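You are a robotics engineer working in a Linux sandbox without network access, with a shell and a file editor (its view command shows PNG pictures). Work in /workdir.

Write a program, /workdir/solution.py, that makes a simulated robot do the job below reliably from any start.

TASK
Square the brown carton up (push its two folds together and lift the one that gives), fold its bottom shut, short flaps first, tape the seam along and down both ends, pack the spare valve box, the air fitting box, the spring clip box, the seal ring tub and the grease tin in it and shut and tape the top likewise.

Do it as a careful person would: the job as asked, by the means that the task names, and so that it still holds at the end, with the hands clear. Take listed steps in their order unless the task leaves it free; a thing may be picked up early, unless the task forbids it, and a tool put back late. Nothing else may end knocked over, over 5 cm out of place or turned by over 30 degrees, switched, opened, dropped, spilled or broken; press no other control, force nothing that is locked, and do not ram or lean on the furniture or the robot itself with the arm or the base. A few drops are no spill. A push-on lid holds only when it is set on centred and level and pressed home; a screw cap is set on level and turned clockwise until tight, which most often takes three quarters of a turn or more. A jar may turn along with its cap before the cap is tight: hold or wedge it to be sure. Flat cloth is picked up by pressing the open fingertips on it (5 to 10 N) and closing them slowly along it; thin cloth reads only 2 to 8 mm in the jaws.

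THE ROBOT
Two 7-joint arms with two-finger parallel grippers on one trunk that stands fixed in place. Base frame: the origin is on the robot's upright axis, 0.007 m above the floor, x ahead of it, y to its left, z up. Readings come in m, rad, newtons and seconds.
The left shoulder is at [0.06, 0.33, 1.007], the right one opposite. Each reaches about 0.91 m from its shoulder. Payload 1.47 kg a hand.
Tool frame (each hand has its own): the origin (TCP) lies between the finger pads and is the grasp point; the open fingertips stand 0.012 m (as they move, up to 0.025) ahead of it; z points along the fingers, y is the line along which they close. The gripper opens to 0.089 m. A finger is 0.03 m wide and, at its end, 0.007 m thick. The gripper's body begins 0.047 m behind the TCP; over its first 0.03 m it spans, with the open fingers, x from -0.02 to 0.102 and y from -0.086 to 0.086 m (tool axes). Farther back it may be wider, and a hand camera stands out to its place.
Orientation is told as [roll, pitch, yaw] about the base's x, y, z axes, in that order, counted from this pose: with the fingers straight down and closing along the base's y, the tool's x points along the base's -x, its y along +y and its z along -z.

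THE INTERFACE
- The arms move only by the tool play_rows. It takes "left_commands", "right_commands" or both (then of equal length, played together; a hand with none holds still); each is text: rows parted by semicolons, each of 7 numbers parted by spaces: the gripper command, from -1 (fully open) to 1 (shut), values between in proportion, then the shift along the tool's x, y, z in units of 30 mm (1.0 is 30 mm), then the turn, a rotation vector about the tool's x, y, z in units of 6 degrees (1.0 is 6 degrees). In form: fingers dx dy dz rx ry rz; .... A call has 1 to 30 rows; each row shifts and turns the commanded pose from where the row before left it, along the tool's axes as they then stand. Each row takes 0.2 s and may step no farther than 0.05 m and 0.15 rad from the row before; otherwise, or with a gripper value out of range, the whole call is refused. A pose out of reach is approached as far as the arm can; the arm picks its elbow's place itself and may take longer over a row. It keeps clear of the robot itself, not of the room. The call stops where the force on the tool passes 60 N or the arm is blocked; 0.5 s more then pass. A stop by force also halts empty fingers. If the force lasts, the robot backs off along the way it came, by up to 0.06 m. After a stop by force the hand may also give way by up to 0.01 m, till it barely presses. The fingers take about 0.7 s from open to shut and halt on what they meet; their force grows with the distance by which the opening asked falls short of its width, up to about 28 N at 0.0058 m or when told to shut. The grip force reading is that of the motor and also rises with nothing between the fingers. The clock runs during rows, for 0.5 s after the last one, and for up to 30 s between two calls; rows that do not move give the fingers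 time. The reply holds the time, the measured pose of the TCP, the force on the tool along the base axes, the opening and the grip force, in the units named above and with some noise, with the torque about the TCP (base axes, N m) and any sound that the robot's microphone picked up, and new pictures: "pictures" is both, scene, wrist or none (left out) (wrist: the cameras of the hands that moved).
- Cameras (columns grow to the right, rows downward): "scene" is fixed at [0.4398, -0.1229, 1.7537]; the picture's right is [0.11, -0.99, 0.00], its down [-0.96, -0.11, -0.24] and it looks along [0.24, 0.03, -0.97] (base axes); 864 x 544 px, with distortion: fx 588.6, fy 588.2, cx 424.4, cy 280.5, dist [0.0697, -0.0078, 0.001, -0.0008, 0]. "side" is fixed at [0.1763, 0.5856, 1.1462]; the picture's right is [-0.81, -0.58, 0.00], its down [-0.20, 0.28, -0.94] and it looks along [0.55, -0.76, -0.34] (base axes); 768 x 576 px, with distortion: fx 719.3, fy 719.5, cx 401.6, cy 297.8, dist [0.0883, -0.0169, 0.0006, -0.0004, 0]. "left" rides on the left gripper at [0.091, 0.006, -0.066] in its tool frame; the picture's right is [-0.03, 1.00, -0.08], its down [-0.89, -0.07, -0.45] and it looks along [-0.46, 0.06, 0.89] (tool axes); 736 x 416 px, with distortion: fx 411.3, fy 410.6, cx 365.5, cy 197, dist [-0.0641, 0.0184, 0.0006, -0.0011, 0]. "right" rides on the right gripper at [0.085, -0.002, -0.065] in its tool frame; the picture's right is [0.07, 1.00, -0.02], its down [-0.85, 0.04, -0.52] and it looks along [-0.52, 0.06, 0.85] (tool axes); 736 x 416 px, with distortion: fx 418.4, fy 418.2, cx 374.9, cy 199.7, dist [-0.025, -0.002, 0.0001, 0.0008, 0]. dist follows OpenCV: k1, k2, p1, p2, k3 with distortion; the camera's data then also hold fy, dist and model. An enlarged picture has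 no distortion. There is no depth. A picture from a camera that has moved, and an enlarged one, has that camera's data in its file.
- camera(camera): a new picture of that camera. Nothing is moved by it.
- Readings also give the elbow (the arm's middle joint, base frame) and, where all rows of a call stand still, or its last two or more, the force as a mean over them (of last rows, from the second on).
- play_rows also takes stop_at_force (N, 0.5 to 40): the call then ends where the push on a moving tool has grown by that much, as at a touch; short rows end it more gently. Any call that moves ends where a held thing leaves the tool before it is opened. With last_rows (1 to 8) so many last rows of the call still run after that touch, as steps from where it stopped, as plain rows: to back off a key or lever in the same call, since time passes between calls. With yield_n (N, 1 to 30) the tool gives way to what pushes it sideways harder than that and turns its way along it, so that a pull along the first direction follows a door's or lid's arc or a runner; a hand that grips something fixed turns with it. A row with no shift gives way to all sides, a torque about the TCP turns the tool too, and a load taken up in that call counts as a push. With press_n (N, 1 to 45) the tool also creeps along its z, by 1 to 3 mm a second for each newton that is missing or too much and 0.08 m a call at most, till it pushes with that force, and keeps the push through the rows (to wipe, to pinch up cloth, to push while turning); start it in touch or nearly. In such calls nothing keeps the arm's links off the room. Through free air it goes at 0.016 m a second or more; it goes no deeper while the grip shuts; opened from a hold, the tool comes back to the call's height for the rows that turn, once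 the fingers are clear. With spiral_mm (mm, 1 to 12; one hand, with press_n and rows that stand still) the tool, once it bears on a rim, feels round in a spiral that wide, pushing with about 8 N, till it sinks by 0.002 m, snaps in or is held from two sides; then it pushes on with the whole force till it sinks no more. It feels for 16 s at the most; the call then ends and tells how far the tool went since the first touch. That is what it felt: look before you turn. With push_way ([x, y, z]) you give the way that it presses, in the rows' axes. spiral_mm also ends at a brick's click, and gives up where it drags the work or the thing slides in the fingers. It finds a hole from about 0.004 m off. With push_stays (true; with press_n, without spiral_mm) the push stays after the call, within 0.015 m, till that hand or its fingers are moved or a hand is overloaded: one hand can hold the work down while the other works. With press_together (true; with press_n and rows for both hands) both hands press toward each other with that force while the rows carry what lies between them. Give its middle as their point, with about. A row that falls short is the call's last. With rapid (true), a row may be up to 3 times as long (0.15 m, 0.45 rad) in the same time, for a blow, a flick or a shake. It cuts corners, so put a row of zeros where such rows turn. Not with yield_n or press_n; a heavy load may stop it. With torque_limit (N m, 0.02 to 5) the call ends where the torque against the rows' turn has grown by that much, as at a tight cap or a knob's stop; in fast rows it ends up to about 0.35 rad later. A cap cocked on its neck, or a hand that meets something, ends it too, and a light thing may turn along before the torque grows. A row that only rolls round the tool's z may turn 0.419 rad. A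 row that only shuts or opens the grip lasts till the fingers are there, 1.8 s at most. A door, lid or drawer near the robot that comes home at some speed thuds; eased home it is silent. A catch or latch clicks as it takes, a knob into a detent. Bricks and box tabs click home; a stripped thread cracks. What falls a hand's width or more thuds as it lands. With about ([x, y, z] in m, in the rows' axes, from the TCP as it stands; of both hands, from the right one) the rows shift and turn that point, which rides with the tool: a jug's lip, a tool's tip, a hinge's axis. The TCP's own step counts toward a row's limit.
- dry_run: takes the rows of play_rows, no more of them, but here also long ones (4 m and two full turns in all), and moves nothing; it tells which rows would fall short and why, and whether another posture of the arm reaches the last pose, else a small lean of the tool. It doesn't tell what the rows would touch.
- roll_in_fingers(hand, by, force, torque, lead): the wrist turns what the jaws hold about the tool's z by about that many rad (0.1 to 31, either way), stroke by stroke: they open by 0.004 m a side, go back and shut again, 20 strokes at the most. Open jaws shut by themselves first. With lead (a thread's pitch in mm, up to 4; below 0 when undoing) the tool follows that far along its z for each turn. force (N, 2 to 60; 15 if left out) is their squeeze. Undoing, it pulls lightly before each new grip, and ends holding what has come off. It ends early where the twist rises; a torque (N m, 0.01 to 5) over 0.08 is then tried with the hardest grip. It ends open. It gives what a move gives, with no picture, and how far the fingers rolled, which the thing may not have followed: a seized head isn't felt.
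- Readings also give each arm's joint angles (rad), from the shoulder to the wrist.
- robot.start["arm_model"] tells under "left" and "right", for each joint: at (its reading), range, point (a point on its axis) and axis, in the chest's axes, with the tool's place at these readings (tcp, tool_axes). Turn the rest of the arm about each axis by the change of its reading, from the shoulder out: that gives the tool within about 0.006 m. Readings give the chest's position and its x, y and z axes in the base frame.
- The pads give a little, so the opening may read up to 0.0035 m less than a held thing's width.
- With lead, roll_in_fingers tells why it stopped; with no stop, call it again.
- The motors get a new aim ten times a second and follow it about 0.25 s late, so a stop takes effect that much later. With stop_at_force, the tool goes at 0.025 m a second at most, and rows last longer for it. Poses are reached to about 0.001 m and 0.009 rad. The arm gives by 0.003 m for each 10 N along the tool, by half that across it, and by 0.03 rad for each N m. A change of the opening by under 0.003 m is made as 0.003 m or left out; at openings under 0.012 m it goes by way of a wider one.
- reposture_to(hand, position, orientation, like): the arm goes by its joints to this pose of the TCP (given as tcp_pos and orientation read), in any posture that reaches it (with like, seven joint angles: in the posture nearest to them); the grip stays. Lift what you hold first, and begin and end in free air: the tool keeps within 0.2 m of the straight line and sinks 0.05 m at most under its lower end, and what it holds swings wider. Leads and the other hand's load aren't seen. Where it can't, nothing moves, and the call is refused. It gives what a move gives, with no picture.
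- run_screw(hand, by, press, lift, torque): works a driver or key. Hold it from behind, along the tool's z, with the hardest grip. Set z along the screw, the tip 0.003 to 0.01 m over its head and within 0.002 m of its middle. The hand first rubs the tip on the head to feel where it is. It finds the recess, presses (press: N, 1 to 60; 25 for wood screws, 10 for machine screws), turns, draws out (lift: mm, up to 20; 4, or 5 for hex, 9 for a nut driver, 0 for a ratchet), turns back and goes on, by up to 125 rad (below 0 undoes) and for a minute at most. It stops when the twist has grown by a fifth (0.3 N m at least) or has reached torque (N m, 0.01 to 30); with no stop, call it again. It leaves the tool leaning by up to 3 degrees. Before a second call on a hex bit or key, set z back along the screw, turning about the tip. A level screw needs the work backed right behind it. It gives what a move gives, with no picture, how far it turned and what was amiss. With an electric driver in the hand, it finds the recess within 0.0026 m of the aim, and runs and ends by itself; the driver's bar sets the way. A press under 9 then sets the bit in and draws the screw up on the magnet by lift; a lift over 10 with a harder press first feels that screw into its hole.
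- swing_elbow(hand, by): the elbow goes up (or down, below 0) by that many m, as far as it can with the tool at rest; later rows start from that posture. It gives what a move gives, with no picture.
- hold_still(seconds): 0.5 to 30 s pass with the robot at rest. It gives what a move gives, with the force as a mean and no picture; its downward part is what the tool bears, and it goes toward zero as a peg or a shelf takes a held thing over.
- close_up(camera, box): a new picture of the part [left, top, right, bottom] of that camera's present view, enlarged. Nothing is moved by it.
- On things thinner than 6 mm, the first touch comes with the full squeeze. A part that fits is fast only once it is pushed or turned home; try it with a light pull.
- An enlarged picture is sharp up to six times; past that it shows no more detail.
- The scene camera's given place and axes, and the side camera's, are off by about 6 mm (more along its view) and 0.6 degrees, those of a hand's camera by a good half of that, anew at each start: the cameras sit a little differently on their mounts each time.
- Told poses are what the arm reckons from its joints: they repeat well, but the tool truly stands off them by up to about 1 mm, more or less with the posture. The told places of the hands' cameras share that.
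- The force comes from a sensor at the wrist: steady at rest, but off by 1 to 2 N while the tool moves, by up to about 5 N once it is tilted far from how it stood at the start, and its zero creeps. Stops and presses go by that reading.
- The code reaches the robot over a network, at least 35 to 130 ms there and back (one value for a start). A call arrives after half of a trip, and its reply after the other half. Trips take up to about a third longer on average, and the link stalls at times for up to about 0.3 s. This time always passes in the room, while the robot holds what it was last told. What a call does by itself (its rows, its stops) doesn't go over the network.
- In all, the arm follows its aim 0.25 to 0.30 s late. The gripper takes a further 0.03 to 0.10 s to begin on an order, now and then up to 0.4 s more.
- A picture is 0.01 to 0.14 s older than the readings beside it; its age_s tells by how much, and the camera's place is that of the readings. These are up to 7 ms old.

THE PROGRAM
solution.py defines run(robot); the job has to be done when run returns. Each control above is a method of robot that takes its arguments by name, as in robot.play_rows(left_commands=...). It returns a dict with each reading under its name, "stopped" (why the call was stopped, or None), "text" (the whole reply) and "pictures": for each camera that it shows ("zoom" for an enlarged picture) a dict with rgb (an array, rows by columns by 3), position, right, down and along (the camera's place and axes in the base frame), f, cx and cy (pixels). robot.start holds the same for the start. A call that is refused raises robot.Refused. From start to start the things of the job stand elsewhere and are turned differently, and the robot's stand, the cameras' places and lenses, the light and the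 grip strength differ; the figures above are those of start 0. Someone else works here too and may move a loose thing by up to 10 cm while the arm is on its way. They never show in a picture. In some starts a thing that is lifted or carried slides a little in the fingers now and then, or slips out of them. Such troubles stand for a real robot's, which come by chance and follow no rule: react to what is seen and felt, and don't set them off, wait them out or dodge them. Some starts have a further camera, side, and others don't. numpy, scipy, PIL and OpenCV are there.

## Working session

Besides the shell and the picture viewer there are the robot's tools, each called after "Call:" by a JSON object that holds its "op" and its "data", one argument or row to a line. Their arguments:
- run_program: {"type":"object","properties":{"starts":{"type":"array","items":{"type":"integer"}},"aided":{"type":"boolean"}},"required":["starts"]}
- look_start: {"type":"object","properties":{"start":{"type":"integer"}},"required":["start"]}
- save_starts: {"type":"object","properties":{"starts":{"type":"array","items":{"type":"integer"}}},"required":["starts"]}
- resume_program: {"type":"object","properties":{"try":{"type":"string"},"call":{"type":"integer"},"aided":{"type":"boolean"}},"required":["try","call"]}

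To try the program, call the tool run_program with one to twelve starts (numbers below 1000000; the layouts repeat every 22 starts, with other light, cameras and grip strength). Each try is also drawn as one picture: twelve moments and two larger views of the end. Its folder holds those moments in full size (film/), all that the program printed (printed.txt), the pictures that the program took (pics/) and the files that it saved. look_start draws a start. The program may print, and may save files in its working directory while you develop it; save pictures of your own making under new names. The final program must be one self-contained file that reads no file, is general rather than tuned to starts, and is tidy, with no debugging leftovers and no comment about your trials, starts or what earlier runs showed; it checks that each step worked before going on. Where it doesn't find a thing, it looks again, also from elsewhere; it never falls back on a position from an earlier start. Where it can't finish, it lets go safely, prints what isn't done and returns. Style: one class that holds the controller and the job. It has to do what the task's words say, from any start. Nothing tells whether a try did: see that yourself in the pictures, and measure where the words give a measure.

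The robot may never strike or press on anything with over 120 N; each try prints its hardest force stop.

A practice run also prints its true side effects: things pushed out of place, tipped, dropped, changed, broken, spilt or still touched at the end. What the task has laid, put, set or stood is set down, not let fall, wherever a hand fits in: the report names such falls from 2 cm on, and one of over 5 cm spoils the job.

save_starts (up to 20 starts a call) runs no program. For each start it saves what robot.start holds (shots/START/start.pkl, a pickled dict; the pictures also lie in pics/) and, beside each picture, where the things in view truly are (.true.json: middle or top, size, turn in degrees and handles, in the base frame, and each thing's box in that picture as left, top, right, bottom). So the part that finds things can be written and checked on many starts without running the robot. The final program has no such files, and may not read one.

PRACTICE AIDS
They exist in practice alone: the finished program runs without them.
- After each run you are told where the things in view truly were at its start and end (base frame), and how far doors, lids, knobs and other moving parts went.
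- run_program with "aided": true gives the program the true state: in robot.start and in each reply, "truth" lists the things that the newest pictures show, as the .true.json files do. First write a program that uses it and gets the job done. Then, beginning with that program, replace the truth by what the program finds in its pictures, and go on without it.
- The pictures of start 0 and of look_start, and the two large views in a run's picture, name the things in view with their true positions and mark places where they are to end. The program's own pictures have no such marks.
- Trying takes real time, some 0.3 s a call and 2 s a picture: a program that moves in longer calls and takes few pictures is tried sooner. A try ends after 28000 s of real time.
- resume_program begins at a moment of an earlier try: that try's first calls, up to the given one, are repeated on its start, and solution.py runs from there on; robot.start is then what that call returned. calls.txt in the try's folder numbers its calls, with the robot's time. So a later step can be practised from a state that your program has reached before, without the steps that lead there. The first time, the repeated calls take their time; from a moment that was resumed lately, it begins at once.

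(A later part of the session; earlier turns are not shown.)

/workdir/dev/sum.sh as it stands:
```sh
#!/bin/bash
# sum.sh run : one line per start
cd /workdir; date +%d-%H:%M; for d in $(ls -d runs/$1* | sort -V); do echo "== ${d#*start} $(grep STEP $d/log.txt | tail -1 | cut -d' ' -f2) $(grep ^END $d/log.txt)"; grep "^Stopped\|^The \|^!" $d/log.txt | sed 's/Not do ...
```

Call:
{"op": "run_program", "data": {
  "starts": [207,208,209,210,211,212,213,214,215,216,217,218]
}}

```text
start 207: the program ran to its end; ended at 919 s after 490 calls; force stops 0; side effects: none; picture: runs/073_start207/film.png
truly, at the start (base frame, m): brown carton middle [0.674, -0.221, 0.768], turned -98.0 degrees; spare valve box middle [0.889, -0.028, 0.783], turned 75.0 degrees; brown carton inside top [0.63, -0.215, 0.854], turned -98.0 degrees; air fitting box middle [0.573, -0.027, 0.782], turned 158.0 degrees; spring clip box middle [0.624, 0.13, 0.78], turned 127.0 degrees; seal ring tub middle [0.728, 0.167, 0.787], turned 5.0 degrees; grease tin middle [0.842, 0.061, 0.781], turned 71.0 degrees; brown carton back bottom flap middle [0.558, -0.376, 0.777], turned to 0.0 degrees (shut 90.0, open 0.0); brown carton back wall middle [0.651, -0.389, 0.777], turned to 178.0 degrees (shut 90.0, open 0.0); brown carton front bottom flap middle [0.581, -0.208, 0.768], turned to 0.0 degrees (shut 90.0, open 0.0); brown carton right bottom flap middle [0.557, -0.412, 0.771], turned to -0.0 degrees (shut 90.0, open 0.0); brown carton left bottom flap middle [0.59, -0.174, 0.774], turned to 0.0 degrees (shut 90.0, open 0.0); brown carton right wall middle [0.646, -0.424, 0.771], turned to 2.0 degrees (shut 90.0, open 0.0); brown carton left wall middle [0.679, -0.186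, 0.774], turned to 2.0 degrees (shut 90.0, open 0.0); brown carton back top flap middle [0.744, -0.402, 0.777], turned to 0.0 degrees (shut 90.0, open 0.0); brown carton front top flap middle [0.767, -0.234, 0.768], turned to 0.0 degrees (shut 90.0, open 0.0)
truly, at the end (base frame, m): brown carton middle [0.685, 0.011, 0.818], turned -30.0 degrees; spare valve box middle [0.556, -0.088, 0.791], turned 150.0 degrees; brown carton inside top [0.642, -0.064, 0.774], turned -30.0 degrees; air fitting box middle [0.714, -0.067, 0.789], turned -177.0 degrees; spring clip box middle [0.648, -0.139, 0.787], turned 152.0 degrees; seal ring tub middle [0.636, -0.05, 0.791], turned 35.0 degrees; grease tin middle [0.583, -0.012, 0.788], turned 26.0 degrees
truly, parts that move: brown carton back bottom flap turns from 90 (shut) to 0 (open) degrees: 0 at the start, 0 to 90.3 on the way, 90 at the end; brown carton back wall turns from 90 (shut) to 0 (open) degrees: 178 at the start, 45 to 178 on the way, 90.4 at the end; brown carton front bottom flap turns from 90 (shut) to 0 (open) degrees: 0 at the start, -0.2 to 90.3 on the way, 90 at the end; brown carton right bottom flap turns from 90 (shut) to 0 (open) degrees: -0 at the start, -0 to 96.2 on the way, 89.7 at the end; brown carton left bottom flap turns from 90 (shut) to 0 (open) degrees: 0 at the start, 0 to 98.2 on the way, 89.7 at the end; brown carton right wall turns from 90 (shut) to 0 (open) degrees: 2 at the start, 2 to 135 on the way, 89.6 at the end; brown carton left wall turns from 90 (shut) to 0 (open) degrees: 2 at the start, 2 to 103 on the way, 89.6 at the end; brown carton back top flap turns from 90 (shut) to 0 (open) degrees: 0 at the start, 0 to 90.3 on the way, 90.2 at the end

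start 208: the program ran to its end; ended at 933 s after 499 calls; force stops 0; side effects: none; picture: runs/073_start208/film.png
truly, at the start (base frame, m): brown carton middle [0.678, -0.21, 0.764], turned -88.0 degrees; spare valve box middle [0.81, 0.168, 0.783], turned 152.0 degrees; brown carton inside top [0.633, -0.211, 0.851], turned -88.0 degrees; air fitting box middle [0.624, 0.164, 0.781], turned 35.0 degrees; spring clip box middle [0.648, -0.023, 0.779], turned 57.0 degrees; seal ring tub middle [0.779, 0.014, 0.783], turned 77.0 degrees; grease tin middle [0.701, 0.076, 0.778], turned 1.0 degrees; brown carton front bottom flap middle [0.584, -0.213, 0.764], turned to 0.0 degrees (shut 90.0, open 0.0); brown carton left bottom flap middle [0.587, -0.178, 0.771], turned to 0.0 degrees (shut 90.0, open 0.0); brown carton back bottom flap middle [0.59, -0.383, 0.774], turned to 0.0 degrees (shut 90.0, open 0.0); brown carton right bottom flap middle [0.595, -0.418, 0.767], turned to -0.0 degrees (shut 90.0, open 0.0); brown carton left wall middle [0.676, -0.175, 0.771], turned to 2.0 degrees (shut 90.0, open 0.0)
truly, at the end (base frame, m): brown carton middle [0.699, 0.022, 0.815], turned -28.0 degrees; spare valve box middle [0.576, -0.079, 0.79], turned 152.0 degrees; air fitting box middle [0.73, -0.054, 0.788], turned 6.0 degrees; spring clip box middle [0.67, -0.126, 0.786], turned -25.0 degrees; seal ring tub middle [0.649, -0.039, 0.789], turned 121.0 degrees; grease tin middle [0.598, -0.004, 0.785], turned -43.0 degrees
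truly, parts that move: brown carton front bottom flap turns from 90 (shut) to 0 (open) degrees: 0 at the start, -0.1 to 90.3 on the way, 90 at the end; brown carton left bottom flap turns from 90 (shut) to 0 (open) degrees: 0 at the start, 0 to 98.3 on the way, 89.7 at the end; brown carton back bottom flap turns from 90 (shut) to 0 (open) degrees: 0 at the start, 0 to 90.3 on the way, 90 at the end; brown carton right bottom flap turns from 90 (shut) to 0 (open) degrees: -0 at the start, -0 to 96.4 on the way, 89.7 at the end; brown carton left wall turns from 90 (shut) to 0 (open) degrees: 2 at the start, 2 to 135 on the way, 90.5 at the end; brown carton back wall turns from 90 (shut) to 0 (open) degrees: 178 at the start, 45 to 178 on the way, 89.5 at the end; brown carton right wall turns from 90 (shut) to 0 (open) degrees: 2 at the start, 2 to 102.8 on the way, 90.5 at the end; brown carton right top flap turns from 90 (shut) to 0 (open) degrees: -0 at the start, -0 to 96.5 on the way, 90 at the end

start 209: the program ran to its end; ended at 1019 s after 526 calls; force stops 0; side effects: none; picture: runs/073_start209/film.png
truly, at the start (base frame, m): brown carton middle [0.634, -0.319, 0.765], turned -95.0 degrees; spare valve box middle [0.686, -0.008, 0.783], turned 0.0 degrees; brown carton inside top [0.59, -0.315, 0.852], turned -95.0 degrees; air fitting box middle [0.696, 0.098, 0.781], turned 49.0 degrees; spring clip box middle [0.763, -0.106, 0.779], turned -114.0 degrees; seal ring tub middle [0.56, 0.04, 0.782], turned -151.0 degrees; grease tin middle [0.598, -0.127, 0.78], turned 39.0 degrees; brown carton left bottom flap middle [0.548, -0.276, 0.772], turned to 0.0 degrees (shut 90.0, open 0.0); brown carton front bottom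 flap middle [0.541, -0.311, 0.765], turned to 0.0 degrees (shut 90.0, open 0.0); brown carton back bottom flap middle [0.525, -0.48, 0.775], turned to 0.0 degrees (shut 90.0, open 0.0); brown carton left wall middle [0.637, -0.284, 0.772], turned to 2.0 degrees (shut 90.0, open 0.0); brown carton right bottom flap middle [0.525, -0.515, 0.768], turned to -0.0 degrees (shut 90.0, open 0.0); brown carton back wall middle [0.618, -0.489, 0.775], turned to 178.0 degrees (shut 90.0, open 0.0); brown carton right wall middle [0.615, -0.524, 0.768], turned to 2.0 degrees (shut 90.0, open 0.0); brown carton left top flap middle [0.727, -0.293, 0.772], turned to 0.0 degrees (shut 90.0, open 0.0); brown carton front top flap middle [0.728, -0.328, 0.765], turned to 0.0 degrees (shut 90.0, open 0.0)
truly, at the end (base frame, m): brown carton middle [0.672, -0.009, 0.816], turned -27.0 degrees; spare valve box middle [0.548, -0.111, 0.79], turned -27.0 degrees; air fitting box middle [0.708, -0.078, 0.788], turned 4.0 degrees; spring clip box middle [0.644, -0.157, 0.786], turned -24.0 degrees; seal ring tub middle [0.624, -0.073, 0.786], turned -105.0 degrees; grease tin middle [0.567, -0.043, 0.787], turned 16.0 degrees
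truly, parts that move: brown carton left bottom flap turns from 90 (shut) to 0 (open) degrees: 0 at the start, 0 to 98.9 on the way, 89.7 at the end; brown carton front bottom flap turns from 90 (shut) to 0 (open) degrees: 0 at the start, -0.2 to 90.3 on the way, 90 at the end; brown carton back bottom flap turns from 90 (shut) to 0 (open) degrees: 0 at the start, 0 to 90.3 on the way, 90 at the end; brown carton left wall turns from 90 (shut) to 0 (open) degrees: 2 at the start, 2 to 109.3 on the way, 90.7 at the end; brown carton right bottom flap turns from 90 (shut) to 0 (open) degrees: -0 at the start, -0.1 to 95.6 on the way, 89.7 at the end; brown carton back wall turns from 90 (shut) to 0 (open) degrees: 178 at the start, 45.6 to 178 on the way, 89.3 at the end; brown carton right wall turns from 90 (shut) to 0 (open) degrees: 2 at the start, 2 to 134.4 on the way, 90.7 at the end; brown carton left top flap turns from 90 (shut) to 0 (open) degrees: 0 at the start, 0 to 97.7 on the way, 90 at the end

start 210: the program ran to its end; ended at 927 s after 506 calls; force stops 0; side effects: none; picture: runs/073_start210/film.png
truly, at the start (base frame, m): brown carton middle [0.61, -0.209, 0.767], turned -71.0 degrees; spare valve box middle [0.7, 0.228, 0.785], turned 88.0 degrees; brown carton inside top [0.567, -0.224, 0.854], turned -71.0 degrees; air fitting box middle [0.608, 0.255, 0.783], turned -54.0 degrees; spring clip box middle [0.739, 0.089, 0.781], turned -70.0 degrees; seal ring tub middle [0.602, 0.034, 0.785], turned -11.0 degrees; grease tin middle [0.558, 0.116, 0.782], turned 151.0 degrees; brown carton front bottom flap middle [0.521, -0.24, 0.767], turned to 0.0 degrees (shut 90.0, open 0.0); brown carton left bottom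 flap middle [0.513, -0.206, 0.774], turned to 0.0 degrees (shut 90.0, open 0.0); brown carton back bottom flap middle [0.578, -0.4, 0.777], turned to 0.0 degrees (shut 90.0, open 0.0); brown carton left wall middle [0.598, -0.176, 0.774], turned to 2.0 degrees (shut 90.0, open 0.0); brown carton right bottom flap middle [0.593, -0.432, 0.77], turned to -0.0 degrees (shut 90.0, open 0.0); brown carton back wall middle [0.666, -0.369, 0.777], turned to 178.0 degrees (shut 90.0, open 0.0); brown carton right wall middle [0.678, -0.402, 0.77], turned to 2.0 degrees (shut 90.0, open 0.0); brown carton left top flap middle [0.683, -0.146, 0.774], turned to 0.0 degrees (shut 90.0, open 0.0); brown carton front top flap middle [0.698, -0.178, 0.767], turned to 0.0 degrees (shut 90.0, open 0.0)
truly, at the end (base frame, m): brown carton middle [0.679, 0.008, 0.818], turned -26.0 degrees; air fitting box middle [0.713, -0.062, 0.807], turned 2.0 degrees
truly, parts that move: brown carton front bottom flap turns from 90 (shut) to 0 (open) degrees: 0 at the start, -0.5 to 90.3 on the way, 90 at the end; brown carton left bottom flap turns from 90 (shut) to 0 (open) degrees: 0 at the start, 0 to 99.2 on the way, 89.7 at the end; brown carton back bottom flap turns from 90 (shut) to 0 (open) degrees: 0 at the start, 0 to 90.3 on the way, 90 at the end; brown carton left wall turns from 90 (shut) to 0 (open) degrees: 2 at the start, 2 to 109.1 on the way, 90.3 at the end; brown carton right bottom flap turns from 90 (shut) to 0 (open) degrees: -0 at the start, -0 to 96.6 on the way, 89.7 at the end; brown carton back wall turns from 90 (shut) to 0 (open) degrees: 178 at the start, 45.4 to 178 on the way, 89.7 at the end; brown carton right wall turns from 90 (shut) to 0 (open)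 degrees: 2 at the start, 2 to 134.6 on the way, 90.3 at the end; brown carton left top flap turns from 90 (shut) to 0 (open) degrees: 0 at the start, 0 to 98.1 on the way, 90 at the end

start 211: the program ran to its end; ended at 924 s after 498 calls; force stops 0; side effects: none; picture: runs/073_start211/film.png
truly, at the start (base frame, m): brown carton middle [0.645, -0.269, 0.762], turned -89.0 degrees; spare valve box middle [0.644, -0.073, 0.779], turned -14.0 degrees; brown carton inside top [0.6, -0.27, 0.849], turned -89.0 degrees; air fitting box middle [0.718, 0.164, 0.777], turned -171.0 degrees; spring clip box middle [0.594, 0.036, 0.775], turned -144.0 degrees; seal ring tub middle [0.539, -0.107, 0.781], turned -43.0 degrees; grease tin middle [0.712, 0.035, 0.777], turned 114.0 degrees; brown carton left bottom flap middle [0.554, -0.236, 0.769], turned to 0.0 degrees (shut 90.0, open 0.0); brown carton front bottom flap middle [0.551, -0.271, 0.762], turned to 0.0 degrees (shut 90.0, open 0.0); brown carton back bottom flap middle [0.555, -0.441, 0.772], turned to 0.0 degrees (shut 90.0, open 0.0); brown carton left wall middle [0.644, -0.234, 0.769], turned to 2.0 degrees (shut 90.0, open 0.0); brown carton right bottom flap middle [0.56, -0.476, 0.765], turned to -0.0 degrees (shut 90.0, open 0.0); brown carton back wall middle [0.649, -0.439, 0.772], turned to 178.0 degrees (shut 90.0, open 0.0)
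truly, at the end (base frame, m): brown carton middle [0.671, -0.008, 0.813], turned -30.0 degrees; spare valve box middle [0.546, -0.108, 0.786], turned -30.0 degrees; spring clip box middle [0.639, -0.158, 0.782], turned 153.0 degrees; grease tin middle [0.571, -0.033, 0.784], turned 74.0 degrees
truly, parts that move: brown carton left bottom flap turns from 90 (shut) to 0 (open) degrees: 0 at the start, 0 to 98.4 on the way, 89.7 at the end; brown carton front bottom flap turns from 90 (shut) to 0 (open) degrees: 0 at the start, -0.1 to 90.3 on the way, 90 at the end; brown carton back bottom flap turns from 90 (shut) to 0 (open) degrees: 0 at the start, 0 to 90.3 on the way, 90 at the end; brown carton left wall turns from 90 (shut) to 0 (open) degrees: 2 at the start, 2 to 109.1 on the way, 90.2 at the end; brown carton right bottom flap turns from 90 (shut) to 0 (open) degrees: -0 at the start, -0 to 96.3 on the way, 89.7 at the end; brown carton back wall turns from 90 (shut) to 0 (open) degrees: 178 at the start, 45 to 178 on the way, 89.8 at the end; brown carton right wall turns from 90 (shut) to 0 (open) degrees: 2 at the start, 2 to 135 on the way, 90.2 at the end; brown carton right top flap turns from 90 (shut) to 0 (open) degrees: -0 at the start, -0 to 96.4 on the way, 90 at the end

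start 212: the program ran to its end; ended at 960 s after 500 calls; force stops 0; side effects: none; picture: runs/073_start212/film.png
truly, at the start (base frame, m): brown carton middle [0.617, -0.271, 0.76], turned -94.0 degrees; spare valve box middle [0.827, -0.103, 0.776], turned -111.0 degrees; brown carton inside top [0.572, -0.267, 0.846], turned -94.0 degrees; air fitting box middle [0.658, -0.043, 0.774], turned -81.0 degrees; spring clip box middle [0.836, 0.005, 0.772], turned -39.0 degrees; seal ring tub middle [0.527, -0.009, 0.779], turned 26.0 degrees; grease tin middle [0.591, 0.156, 0.773], turned 148.0 degrees; brown carton left bottom flap middle [0.53, -0.229, 0.767], turned to 0.0 degrees (shut 90.0, open 0.0); brown carton front bottom flap middle [0.523, -0.264, 0.76], turned to 0.0 degrees (shut 90.0, open 0.0); brown carton left wall middle [0.62, -0.236, 0.767], turned to 2.0 degrees (shut 90.0, open 0.0); brown carton back bottom flap middle [0.51, -0.433, 0.769], turned to 0.0 degrees (shut 90.0, open 0.0); brown carton right bottom flap middle [0.511, -0.468, 0.763], turned to -0.0 degrees (shut 90.0, open 0.0); brown carton back wall middle [0.604, -0.44, 0.769], turned to 178.0 degrees (shut 90.0, open 0.0); brown carton left top flap middle [0.709, -0.243, 0.767], turned to 0.0 degrees (shut 90.0, open 0.0); brown carton right wall middle [0.601, -0.476, 0.763], turned to 2.0 degrees (shut 90.0, open 0.0); brown carton front top flap middle [0.71, -0.278, 0.76], turned to 0.0 degrees (shut 90.0, open 0.0)
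truly, at the end (base frame, m): brown carton middle [0.661, -0.024, 0.81], turned -30.0 degrees; spare valve box middle [0.533, -0.123, 0.783], turned -30.0 degrees; brown carton inside top [0.618, -0.099, 0.766], turned -30.0 degrees; air fitting box middle [0.689, -0.104, 0.781], turned 4.0 degrees; spring clip box middle [0.628, -0.173, 0.779], turned -27.0 degrees; seal ring tub middle [0.613, -0.087, 0.783], turned 78.0 degrees; grease tin middle [0.561, -0.046, 0.78], turned 103.0 degrees
truly, parts that move: brown carton left bottom flap turns from 90 (shut) to 0 (open) degrees: 0 at the start, 0 to 98 on the way, 89.7 at the end; brown carton front bottom flap turns from 90 (shut) to 0 (open) degrees: 0 at the start, 0 to 90.3 on the way, 90 at the end; brown carton left wall turns from 90 (shut) to 0 (open) degrees: 2 at the start, 2 to 109.4 on the way, 90.2 at the end; brown carton back bottom flap turns from 90 (shut) to 0 (open) degrees: 0 at the start, 0 to 90.3 on the way, 90 at the end; brown carton right bottom flap turns from 90 (shut) to 0 (open) degrees: -0 at the start, -0 to 96.5 on the way, 89.7 at the end; brown carton back wall turns from 90 (shut) to 0 (open) degrees: 178 at the start, 45.1 to 178 on the way, 89.8 at the end; brown carton left top flap turns from 90 (shut) to 0 (open) degrees: 0 at the start, 0 to 98.1 on the way, 90 at the end; brown carton right wall turns from 90 (shut) to 0 (open) degrees: 2 at the start, 2 to 134.9 on the way, 90.2 at the end

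start 213: the program ran to its end; ended at 931 s after 492 calls; force stops 0; side effects: none; picture: runs/073_start213/film.png
truly, at the start (base frame, m): brown carton middle [0.695, -0.15, 0.766], turned -95.0 degrees; spare valve box middle [0.619, 0.266, 0.783], turned -74.0 degrees; brown carton inside top [0.65, -0.146, 0.852], turned -95.0 degrees; air fitting box middle [0.541, 0.183, 0.781], turned 19.0 degrees; spring clip box middle [0.651, 0.119, 0.779], turned -48.0 degrees; seal ring tub middle [0.549, 0.089, 0.784], turned 90.0 degrees; grease tin middle [0.818, 0.246, 0.78], turned 179.0 degrees; brown carton front bottom flap middle [0.601, -0.142, 0.766], turned to -0.0 degrees (shut 90.0, open 0.0); brown carton back bottom flap middle [0.587, -0.311, 0.775], turned to 0.0 degrees (shut 90.0, open 0.0); brown carton left bottom flap middle [0.608, -0.107, 0.773], turned to 0.0 degrees (shut 90.0, open 0.0); brown carton right bottom flap middle [0.588, -0.346, 0.769], turned to -0.0 degrees (shut 90.0, open 0.0); brown carton left wall middle [0.698, -0.115, 0.773], turned to 2.0 degrees (shut 90.0, open 0.0); brown carton back wall middle [0.68, -0.319, 0.775], turned to 178.0 degrees (shut 90.0, open 0.0); brown carton left top flap middle [0.787, -0.122, 0.773], turned to 0.0 degrees (shut 90.0, open 0.0); brown carton front top flap middle [0.788, -0.158, 0.766], turned to -0.0 degrees (shut 90.0, open 0.0); brown carton back top flap middle [0.774, -0.327, 0.775], turned to 0.0 degrees (shut 90.0, open 0.0)
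truly, at the end (base frame, m): brown carton middle [0.694, 0.021, 0.816], turned -29.0 degrees; spring clip box middle [0.664, -0.128, 0.786], turned -26.0 degrees; seal ring tub middle [0.645, -0.043, 0.787], turned 139.0 degrees; grease tin middle [0.593, -0.005, 0.788], turned 130.0 degrees
truly, parts that move: brown carton front bottom flap turns from 90 (shut) to 0 (open) degrees: -0 at the start, -0 to 90.3 on the way, 90 at the end; brown carton back bottom flap turns from 90 (shut) to 0 (open) degrees: 0 at the start, 0 to 90.3 on the way, 90 at the end; brown carton left bottom flap turns from 90 (shut) to 0 (open) degrees: 0 at the start, 0 to 98.4 on the way, 89.7 at the end; brown carton right bottom flap turns from 90 (shut) to 0 (open) degrees: -0 at the start, -0 to 96.2 on the way, 89.7 at the end; brown carton left wall turns from 90 (shut) to 0 (open) degrees: 2 at the start, 2 to 135 on the way, 90.2 at the end; brown carton back wall turns from 90 (shut) to 0 (open) degrees: 178 at the start, 45 to 178 on the way, 89.8 at the end; brown carton left top flap turns from 90 (shut) to 0 (open) degrees: 0 at the start, 0 to 98.3 on the way, 90 at the end; brown carton front top flap turns from 90 (shut) to 0 (open) degrees: -0 at the start, -0 to 90.3 on the way, 90.3 at the end

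start 214: the program ran to its end; ended at 960 s after 521 calls; force stops 0; side effects: none; picture: runs/073_start214/film.png
truly, at the start (base frame, m): brown carton middle [0.65, -0.215, 0.768], turned -99.0 degrees; spare valve box middle [0.695, -0.022, 0.784], turned -60.0 degrees; brown carton inside top [0.606, -0.208, 0.855], turned -99.0 degrees; air fitting box middle [0.644, 0.098, 0.782], turned -106.0 degrees; spring clip box middle [0.57, -0.013, 0.781], turned -172.0 degrees; seal ring tub middle [0.802, -0.025, 0.787], turned -97.0 degrees; grease tin middle [0.829, 0.146, 0.784], turned -102.0 degrees; brown carton back bottom flap middle [0.53, -0.368, 0.778], turned to 0.0 degrees (shut 90.0, open 0.0); brown carton right bottom flap middle [0.528, -0.403, 0.771], turned to -0.0 degrees (shut 90.0, open 0.0); brown carton back wall middle [0.622, -0.383, 0.778], turned to 178.0 degrees (shut 90.0, open 0.0); brown carton right wall middle [0.617, -0.418, 0.771], turned to 2.0 degrees (shut 90.0, open 0.0); brown carton front bottom flap middle [0.558, -0.2, 0.768], turned to 0.0 degrees (shut 90.0, open 0.0); brown carton left bottom flap middle [0.567, -0.166, 0.775], turned to 0.0 degrees (shut 90.0, open 0.0); brown carton back top flap middle [0.715, -0.398, 0.778], turned to 0.0 degrees (shut 90.0, open 0.0); brown carton right top flap middle [0.705, -0.432, 0.771], turned to -0.0 degrees (shut 90.0, open 0.0); brown carton left wall middle [0.656, -0.181, 0.775], turned to 2.0 degrees (shut 90.0, open 0.0)
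truly, at the end (base frame, m): brown carton middle [0.684, 0.008, 0.819], turned -29.0 degrees; spare valve box middle [0.557, -0.093, 0.791], turned -29.0 degrees
truly, parts that move: brown carton back bottom flap turns from 90 (shut) to 0 (open) degrees: 0 at the start, 0 to 90.3 on the way, 90 at the end; brown carton right bottom flap turns from 90 (shut) to 0 (open) degrees: -0 at the start, -0 to 97 on the way, 89.7 at the end; brown carton back wall turns from 90 (shut) to 0 (open) degrees: 178 at the start, 45 to 178 on the way, 89.1 at the end; brown carton right wall turns from 90 (shut) to 0 (open) degrees: 2 at the start, 2 to 135 on the way, 90.9 at the end; brown carton front bottom flap turns from 90 (shut) to 0 (open) degrees: 0 at the start, -0.3 to 90.3 on the way, 90 at the end; brown carton left bottom flap turns from 90 (shut) to 0 (open) degrees: 0 at the start, 0 to 98.8 on the way, 89.7 at the end; brown carton back top flap turns from 90 (shut) to 0 (open) degrees: 0 at the start, -0.3 to 90.3 on the way, 90.2 at the end; brown carton right top flap turns from 90 (shut) to 0 (open) degrees: -0 at the start, -0 to 96.7 on the way, 90 at the end

start 215: the program ran to its end; ended at 900 s after 472 calls; force stops 0; side effects: none; picture: runs/073_start215/film.png
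truly, at the start (base frame, m): brown carton middle [0.634, -0.149, 0.754], turned -82.0 degrees; spare valve box middle [0.877, 0.168, 0.771], turned 166.0 degrees; brown carton inside top [0.59, -0.155, 0.841], turned -82.0 degrees; air fitting box middle [0.695, 0.201, 0.769], turned 160.0 degrees; spring clip box middle [0.766, 0.058, 0.767], turned -122.0 degrees; seal ring tub middle [0.581, 0.172, 0.773], turned -144.0 degrees; grease tin middle [0.591, 0.039, 0.768], turned 158.0 degrees; brown carton left bottom flap middle [0.54, -0.127, 0.761], turned to 0.0 degrees (shut 90.0, open 0.0); brown carton front bottom flap middle [0.541, -0.162, 0.754], turned to 0.0 degrees (shut 90.0, open 0.0); brown carton back bottom flap middle [0.564, -0.33, 0.764], turned to 0.0 degrees (shut 90.0, open 0.0); brown carton left wall middle [0.629, -0.115, 0.761], turned to 2.0 degrees (shut 90.0, open 0.0); brown carton right bottom flap middle [0.572, -0.365, 0.757], turned to -0.0 degrees (shut 90.0, open 0.0); brown carton back wall middle [0.657, -0.318, 0.764], turned to 178.0 degrees (shut 90.0, open 0.0); brown carton right wall middle [0.661, -0.353, 0.757], turned to 2.0 degrees (shut 90.0, open 0.0); brown carton left top flap middle [0.718, -0.103, 0.761], turned to 0.0 degrees (shut 90.0, open 0.0); brown carton front top flap middle [0.727, -0.137, 0.754], turned to 0.0 degrees (shut 90.0, open 0.0)
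truly, at the end (base frame, m): brown carton middle [0.711, 0.023, 0.804], turned -30.0 degrees; spare valve box middle [0.59, -0.08, 0.778], turned 150.0 degrees; brown carton inside top [0.668, -0.053, 0.76], turned -30.0 degrees; air fitting box middle [0.74, -0.057, 0.776], turned -176.0 degrees; spring clip box middle [0.682, -0.127, 0.774], turned 154.0 degrees; seal ring tub middle [0.664, -0.041, 0.776], turned -109.0 degrees; grease tin middle [0.612, -0.003, 0.775], turned 125.0 degrees
truly, parts that move: brown carton left bottom flap turns from 90 (shut) to 0 (open) degrees: 0 at the start, 0 to 99.7 on the way, 89.7 at the end; brown carton front bottom flap turns from 90 (shut) to 0 (open) degrees: 0 at the start, -0.2 to 90.3 on the way, 90 at the end; brown carton back bottom flap turns from 90 (shut) to 0 (open) degrees: 0 at the start, 0 to 90.3 on the way, 90 at the end; brown carton left wall turns from 90 (shut) to 0 (open) degrees: 2 at the start, 2 to 109 on the way, 90.1 at the end; brown carton right bottom flap turns from 90 (shut) to 0 (open) degrees: -0 at the start, -0 to 97.4 on the way, 89.7 at the end; brown carton back wall turns from 90 (shut) to 0 (open) degrees: 178 at the start, 45 to 178 on the way, 89.9 at the end; brown carton right wall turns from 90 (shut) to 0 (open) degrees: 2 at the start, 2 to 135 on the way, 90.1 at the end; brown carton left top flap turns from 90 (shut) to 0 (open) degrees: 0 at the start, 0 to 99.4 on the way, 90 at the end

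start 216: the program ran to its end; ended at 906 s after 488 calls; force stops 0; side effects: none; picture: runs/073_start216/film.png
truly, at the start (base frame, m): brown carton middle [0.652, -0.19, 0.768], turned -106.0 degrees; spare valve box middle [0.539, 0.107, 0.786], turned -127.0 degrees; brown carton inside top [0.609, -0.177, 0.855], turned -106.0 degrees; air fitting box middle [0.623, 0.179, 0.784], turned -42.0 degrees; spring clip box middle [0.688, 0.011, 0.782], turned -163.0 degrees; seal ring tub middle [0.759, 0.164, 0.787], turned 33.0 degrees; grease tin middle [0.661, 0.091, 0.782], turned -179.0 degrees; brown carton back bottom flap middle [0.514, -0.326, 0.778], turned to 0.0 degrees (shut 90.0, open 0.0); brown carton right bottom flap middle [0.507, -0.361, 0.771], turned to -0.0 degrees (shut 90.0, open 0.0); brown carton front bottom flap middle [0.562, -0.163, 0.768], turned to 0.0 degrees (shut 90.0, open 0.0); brown carton left bottom flap middle [0.575, -0.131, 0.775], turned to 0.0 degrees (shut 90.0, open 0.0); brown carton back wall middle [0.604, -0.353, 0.778], turned to 178.0 degrees (shut 90.0, open 0.0); brown carton left wall middle [0.661, -0.156, 0.775], turned to 2.0 degrees (shut 90.0, open 0.0)
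truly, at the end (base frame, m): brown carton middle [0.664, -0.016, 0.819], turned -31.0 degrees; spare valve box middle [0.542, -0.111, 0.793], turned 150.0 degrees; air fitting box middle [0.693, -0.096, 0.791], turned 3.0 degrees; spring clip box middle [0.635, -0.167, 0.789], turned 153.0 degrees; seal ring tub middle [0.617, -0.079, 0.791], turned 64.0 degrees; grease tin middle [0.565, -0.042, 0.789], turned 140.0 degrees
truly, parts that move: brown carton back bottom flap turns from 90 (shut) to 0 (open) degrees: 0 at the start, 0 to 90.3 on the way, 90 at the end; brown carton right bottom flap turns from 90 (shut) to 0 (open) degrees: -0 at the start, -0 to 96.9 on the way, 89.7 at the end; brown carton front bottom flap turns from 90 (shut) to 0 (open) degrees: 0 at the start, 0 to 90.3 on the way, 90 at the end; brown carton left bottom flap turns from 90 (shut) to 0 (open) degrees: 0 at the start, 0 to 98.3 on the way, 89.7 at the end; brown carton back wall turns from 90 (shut) to 0 (open) degrees: 178 at the start, 45.1 to 178 on the way, 90.5 at the end; brown carton left wall turns from 90 (shut) to 0 (open) degrees: 2 at the start, 2 to 134.9 on the way, 89.5 at the end; brown carton back top flap turns from 90 (shut) to 0 (open) degrees: 0 at the start, -0.3 to 90.3 on the way, 90.2 at the end; brown carton right wall turns from 90 (shut) to 0 (open) degrees: 2 at the start, 2 to 93.1 on the way, 89.5 at the end

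start 217: the program ran to its end; ended at 971 s after 505 calls; force stops 0; side effects: none; picture: runs/073_start217/film.png
truly, at the start (base frame, m): brown carton middle [0.682, -0.193, 0.764], turned -80.0 degrees; spare valve box middle [0.714, 0.118, 0.78], turned 176.0 degrees; brown carton inside top [0.639, -0.201, 0.851], turned -80.0 degrees; air fitting box middle [0.825, 0.074, 0.778], turned -5.0 degrees; spring clip box middle [0.603, 0.19, 0.776], turned 164.0 degrees; seal ring tub middle [0.546, 0.092, 0.783], turned -87.0 degrees; grease tin middle [0.714, 0.199, 0.777], turned 174.0 degrees; brown carton left bottom flap middle [0.588, -0.175, 0.771], turned to 0.0 degrees (shut 90.0, open 0.0); brown carton front bottom flap middle [0.59, -0.21, 0.764], turned to 0.0 degrees (shut 90.0, open 0.0); brown carton left wall middle [0.676, -0.158, 0.771], turned to 2.0 degrees (shut 90.0, open 0.0)
truly, at the end (base frame, m): brown carton middle [0.694, 0.025, 0.814], turned -28.0 degrees; spring clip box middle [0.662, -0.126, 0.783], turned 155.0 degrees
truly, parts that move: brown carton left bottom flap turns from 90 (shut) to 0 (open) degrees: 0 at the start, 0 to 98.5 on the way, 89.7 at the end; brown carton front bottom flap turns from 90 (shut) to 0 (open) degrees: 0 at the start, 0 to 90.3 on the way, 90 at the end; brown carton left wall turns from 90 (shut) to 0 (open) degrees: 2 at the start, 2 to 109.3 on the way, 89.9 at the end; brown carton right bottom flap turns from 90 (shut) to 0 (open) degrees: -0 at the start, -0.1 to 96.4 on the way, 89.7 at the end; brown carton back bottom flap turns from 90 (shut) to 0 (open) degrees: 0 at the start, 0 to 90.3 on the way, 90 at the end; brown carton right wall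 turns from 90 (shut) to 0 (open) degrees: 2 at the start, 2 to 135 on the way, 89.9 at the end; brown carton back wall turns from 90 (shut) to 0 (open) degrees: 178 at the start, 45 to 178 on the way, 90.1 at the end; brown carton right top flap turns from 90 (shut) to 0 (open) degrees: -0 at the start, -0 to 97.5 on the way, 90 at the end

start 218: the program ran to its end; ended at 933 s after 487 calls; force stops 0; side effects: none; picture: runs/073_start218/film.png
truly, at the start (base frame, m): brown carton middle [0.661, -0.097, 0.752], turned -77.0 degrees; spare valve box middle [0.495, 0.186, 0.768], turned 83.0 degrees; brown carton inside top [0.618, -0.107, 0.839], turned -77.0 degrees; air fitting box middle [0.606, 0.253, 0.766], turned 95.0 degrees; spring clip box middle [0.829, 0.031, 0.764], turned -156.0 degrees; seal ring tub middle [0.801, 0.139, 0.771], turned 74.0 degrees; grease tin middle [0.59, 0.105, 0.767], turned 146.0 degrees; brown carton front bottom flap middle [0.57, -0.118, 0.752], turned to -0.0 degrees (shut 90.0, open 0.0); brown carton left bottom flap middle [0.565, -0.083, 0.759], turned to 0.0 degrees (shut 90.0, open 0.0); brown carton back bottom flap middle [0.609, -0.283, 0.762], turned to 0.0 degrees (shut 90.0, open 0.0); brown carton right bottom flap middle [0.621, -0.317, 0.755], turned to -0.0 degrees (shut 90.0, open 0.0); brown carton left wall middle [0.653, -0.062, 0.759], turned to 2.0 degrees (shut 90.0, open 0.0); brown carton back wall middle [0.7, -0.262, 0.762], turned to 178.0 degrees (shut 90.0, open 0.0); brown carton right wall middle [0.708, -0.296, 0.755], turned to 2.0 degrees (shut 90.0, open 0.0)
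truly, at the end (base frame, m): brown carton middle [0.676, -0.016, 0.802], turned -30.0 degrees
truly, parts that move: brown carton front bottom flap turns from 90 (shut) to 0 (open) degrees: -0 at the start, -0.4 to 90.3 on the way, 90 at the end; brown carton left bottom flap turns from 90 (shut) to 0 (open) degrees: 0 at the start, 0 to 98.3 on the way, 89.7 at the end; brown carton back bottom flap turns from 90 (shut) to 0 (open) degrees: 0 at the start, 0 to 90.3 on the way, 90 at the end; brown carton right bottom flap turns from 90 (shut) to 0 (open) degrees: -0 at the start, -0 to 95.8 on the way, 89.7 at the end; brown carton left wall turns from 90 (shut) to 0 (open) degrees: 2 at the start, 2 to 109.4 on the way, 90.5 at the end; brown carton back wall turns from 90 (shut) to 0 (open) degrees: 178 at the start, 45 to 178 on the way, 89.5 at the end; brown carton right wall turns from 90 (shut) to 0 (open) degrees: 2 at the start, 2 to 135 on the way, 90.5 at the end; brown carton right top flap turns from 90 (shut) to 0 (open) degrees: -0 at the start, -0.1 to 95.7 on the way, 90 at the end
```

```bash
cd /workdir && dev/sum.sh 073; grep -l "leant\|passed its" runs/073*/trace.txt; grep "tape False" runs/073*/log.txt; echo; cat runs/073_start210/log.txt | cut -c1-200 | head -80
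```

```text
05-02:33
== 207 9 END 490 t 919
== 208 9 END 499 t 933
== 209 9 END 526 t 1019
== 210 9 END 506 t 927
! 318 what the left hand held has slipped out pick:1171<pack_item:1794<pack:1781
== 211 9 END 498 t 924
! 306 the fingers do not get round the spare valve box pick:1169<pack_item:1794<pack:1781
== 212 9 END 500 t 960
== 213 9 END 492 t 931
! 374 what the left hand held has slipped out put_in:1827<pack_item:1795<pack:1781
== 214 9 END 521 t 960
! 324 an item was not felt between the fingers grip:1188<pick:1170<pack_item:1794
== 215 9 END 472 t 900
== 216 9 END 488 t 906
! 67 an item was not felt between the fingers grip:1188<pick:1170<put_aside:1110
== 217 9 END 505 t 971
! 197 what the right hand held has slipped out travel:539<lay_strip:1715<tape_seam:1761
== 218 9 END 487 t 933
! 53 an item was not felt between the fingers grip:1188<pick:1170<put_aside:1110
! 413 what the right hand held has slipped out travel:539<lay_strip:1715<tape_seam:1761
runs/073_start207/trace.txt
runs/073_start217/trace.txt

STEP 0 get_bearings call 0 t 0
  37 sleeve 2.7 [609 -209] 109.5 share 0.94 {}
  39 no seal ring tub
  46 gun ('[766 -550]', 7, 1)
  46 table 0.7651 [ 0.629  -0.0777  0.7651] [(5, 0.488), (-85, -0.431)]
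STEP 1 make_room call 46 t 67
STEP 2 stand_bottom_up call 88 t 136
  91 sleeve 0.5 [610 -209] 109.6 share 0.93 {}
  93 gun ('[767 -549]', 8, 1)
  107 sleeve 0.9 [629 -78] 89.9 share 0.94 {}
  109 gun ('[767 -550]', 8, 1)
  126 sleeve 37.8 [629 -78] 89.3 share 0.85 {}
  143 sleeve 91.8 [628 -79] 90.0 share 0.86 {}
  156 carton -1.4 moved [0.0 1.4] 0.3 share 0.71
  166 carton -1.7 moved [-1.5 0.2] 0.0 share 0.77
STEP 3 fold_shut call 166 t 310
STEP 4 tape_seam call 185 t 353
  188 carton 0.4 moved [3.8 -2.7] 0.9 share 0.82
  190 gun ('[766 -550]', 8, 1)
  192 gun ('[765 -550]', 7, 1)
  196 inhand [0.3 -0.4 2.5 1.3]
  200 inhand [0.0 -0.0 3.1 5.3]
  238 carton -0.2 moved [1.3 -1.9] 0.9 share 0.93
  238 tape True [0.18 0.23 0.33 0.33 0.35 0.37 0.32 0.31 0.23 0.17 0.15 0.16]
  242 tape True [0.72 0.70 0.71]
  245 tape True [0.18 0.16 0.14]
STEP 5 stand_upright call 245 t 459
  247 carton -0.1 moved [-0.3 -0.1] -0.0 share 0.93
  257 carton 0.4 moved [-0.0 0.2] -0.5 share 0.94
  276 carton -0.0 moved [3.6 0.9] -0.3 share 0.75
  286 carton -1.0 moved [2.3 1.1] 0.3 share 0.81
STEP 6 pack call 286 t 549
! 318 what the left hand held has slipped out pick:1171<pack_item:1794<pack:1781
  417 carton -0.9 moved [8.5 7.8] 3.5 share 0.78
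STEP 7 fold_shut call 417 t 769
STEP 8 tape_seam call 436 t 813
  439 carton -0.2 moved [0.0 0.9] -0.3 share 0.83
  441 gun ('[770 -550]', 7, 1)
  443 gun ('[769 -550]', 7, 1)
  447 inhand [-0.4 0.1 1.7 0.9]
  451 inhand [-0.0 0.8 2.5 2.2]
  498 carton -0.4 moved [-0.3 -0.7] 0.1 share 0.94
  498 tape True [0.21 0.27 0.30 0.34 0.34 0.32 0.29 0.22 0.20 0.19 0.16 0.14]
  502 tape True [0.72 0.71 0.67]
  505 tape True [0.20 0.15 0.14]
STEP 9 tidy_gun call 505 t 927
  506 gun ('[771 -550]', 7, 1)
END 506 t 927
```

```bash
cd /workdir; grep -n "leant\|passed its" runs/073_start207/trace.txt runs/073_start217/trace.txt | cut -c1-300; cat runs/073_start210/printed.txt | tail -15 | cut -c1-400; ls runs/073_start210 | head -20; sed -n '/def pack(/,$p' src/d_job.py
```

```text
runs/073_start207/trace.txt:384:384 724 set_down:1195<put_in:1831<pack_item:1795 l p[693 -68 807] F[-1.3 -0.7 -1.4] o46.0/7 q[0.7 0.9 -0.2 1.3 -0.4 0.5 1.0] the left wrist leant on something, up to 6 N TOUCH
runs/073_start217/trace.txt:401:401 770 set_down:1195<put_in:1831<pack_item:1795 l p[700 -56 804] F[0.2 1.7 -0.5] o46.8/8 q[0.7 0.9 -0.2 1.3 -0.4 0.5 1.0] the left wrist leant on something, up to 7 N TOUCH
calls.txt
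film
film.png
log.txt
p0004.pkl
p0006.pkl
p0008.pkl
p0010.pkl
p0012.pkl
p0014.pkl
p0016.pkl
p0018.pkl
p0020.pkl
p0022.pkl
p0024.pkl
p0026.pkl
p0028.pkl
p0030.pkl
p0032.pkl
p0034.pkl
    def pack(self):
        """Packs the items that are left, while the right hand backs the carton."""
        for name in ITEMS:
            if name not in self.packed:
                self.look_for_items()
                self.pack_item(name)
        self.leave_carton()
        self.look_at_carton(shut=False)

    def pack_item(self, name):
        kind = ITEMS[name]
        for _ in range(8):
            grip = self.plan_grip(self.items[name], self.others(name), [kind["pitch"]], kind["lead"], 0)
            if not grip:
                self.leave_carton()
                self.rearrange([name])
                continue
            self.back_up_carton()
            if self.pick(name, *grip, kind["lead"]):
                self.put_in(name)
                return
        raise RuntimeError(f"the {name} could not be packed")

    def backing_pose(self):
        """The pose in which the right fingertips lie against the carton's near long wall."""
        point = self.at(0, -HALF_WIDTH - BOARD - 0.001, 0.08)
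        return placed(point, tool(self.heading - 90, 60), np.array([0.0145, 0, 0.012]))

    def backs_carton(self):
        return np.linalg.norm(self.aim["right"][0] - self.backing_pose()[0]) < 0.02

    def back_up_carton(self):
        """Sets the right hand against the carton, so that it cannot be pushed that way."""
        away, pose = level(self.heading - 90), self.backing_pose()
        if not self.backs_carton():
            self.travel("right", shifted(pose, 0.17 * Z - 0.06 * away))
            self.opening["right"] = OPEN
            self.move(right=shifted(pose, -0.03 * away))
        self.move(right=pose, speed=0.04)

    def leave_carton(self):
        if self.backs_carton():
            self.shift("right", -0.06 * level(self.heading - 90), 0.17 * Z)

    def put_in(self, name):
        """Carries the held item over the flaps, lowers it into the middle of the carton and on into its slot."""
        kind, far = ITEMS[name], self.heading - 180
        item = dict(self.items[name], foot=self.at(*kind["slot"], 2 * BOARD))
        slot = self.grip_pose(item, far + kind["turn"], kind["pitch"], kind["lead"])
        gate = (self.at(0, 0, 0.275), tool(far, 18))
        position, rotation = self.aim["left"]
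        self.move(left=(position * [0.9, 1, 0] + gate[0][2] * Z, tool(heading_of(rotation[:, 0]), 18)))
        try:
            self.move(left=[self.halfway(gate), gate])
            self.move(left=[shifted(gate, -0.08 * Z), shifted(slot, 0.07 * Z), shifted(slot, 0.055 * Z)], speed=0.1)
            self.set_down(item, slot, 0.011 * level(self.heading - 90))
        finally:  # an item that slips out over the opening is in the carton too
            over_opening = distance_to(self.standing_carton(), self.pose("left")[0] * [1, 1, 0])[0] < -0.02
            if over_opening and not self.holding["left"]:
                self.packed.append(name)
                del self.items[name]
        self.shift("left", 0.045 * Z, speed=0.08)
        if kind["sweep"]:
            self.sweep(item, *kind["sweep"])
        self.move(left=[shifted(slot, 0.07 * Z), shifted(gate, -0.08 * Z), gate], speed=0.12)

    def sweep(self, item, along, pitch):
        """Pushes a box over to the near long wall; the fingers rise as they go, so that they do not wedge it."""
        _, width, height = item["size"]

        def finger(across, lift, roll):
            point = self.at(along, across, height + lift + 0.0155 * sin(pitch))
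            return placed(point, tool(self.heading - 180, pitch, roll))

        self.fingers("left", 0)
        start, end = width / 2 + 0.015, width + 0.01 - HALF_WIDTH
        self.move(left=finger(start, 0.022, 11), speed=0.08)
        self.move(left=[finger(start, -0.008, 11), finger(start - 0.008, -0.008, 4), finger(end, -0.002, -8)],
                  stop_at_force=7)
        self.move(left=[finger(end + 0.01, 0.002, -8), finger(0, 0.025, 0)], speed=0.08)

    # --------------------------------------------------------------------------------------------------- the job

    def steps(self):
        """The steps of the job, each with how often it may be begun."""
        return [("find the things", self.get_bearings, 2),
                ("make room", self.make_room, 6),
                ("square the carton up", self.stand_bottom_up, 4),
                ("fold the bottom shut", self.fold_shut, 3),
                ("tape the bottom", self.tape_seam, 6),
                ("stand it upright", self.stand_upright, 3),
                ("pack the items", self.pack, 8),
                ("fold the top shut", self.fold_shut, 3),
                ("tape the top", self.tape_seam, 6),
                ("put the tape gun back", self.tidy_gun, 3)]

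    def persist(self, step, tries):
        """Does a step; where that fails, the hands let go, and it is begun anew."""
        for tried in range(tries):
            try:
                if tried:
                    self.let_go("right")
                    if not self.seam_held:
                        self.let_go("left")
                step()
                return
            except RuntimeError:
                if tried == tries - 1:
                    raise

    def let_go(self, hand):
        """Sets down what a hand holds, and takes the hand up and away."""
        if hand == "left" and self.holding[hand]:
            self.shift(hand, (self.table - self.aim[hand][0][2]) * Z, stop_at_force=3)
            self.holding[hand] = False
            self.fingers(hand, self.now["left_opening"] + 0.012)
        rises = np.arange(0, self.table + 0.34 - self.aim[hand][0][2], 0.02)
        above = [shifted(self.aim[hand], rise * Z) for rise in rises]
        self.move(**{hand: [pose for pose in above if self.within_reach(hand, pose)][-1:]}, speed=0.12)
        if self.holding[hand]:
            self.shift(hand, 0.08 * Z - 0.03 * X)
            self.put_gun_back()
        self.rest(hand)

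    def do_job(self):
        steps = self.steps()
        for done, (_, step, tries) in enumerate(steps):
            try:
                self.persist(step, tries)
            except (RuntimeError, self.robot.Refused) as error:
                print(f"Stopped: {error}. Not done:", "; ".join(name for name, *_ in steps[done:]))
                break
        for hand in HANDS[::-1]:
            try:
                self.let_go(hand)
            except (RuntimeError, self.robot.Refused) as error:
                print(f"The {hand} hand is not clear: {error}.")
```

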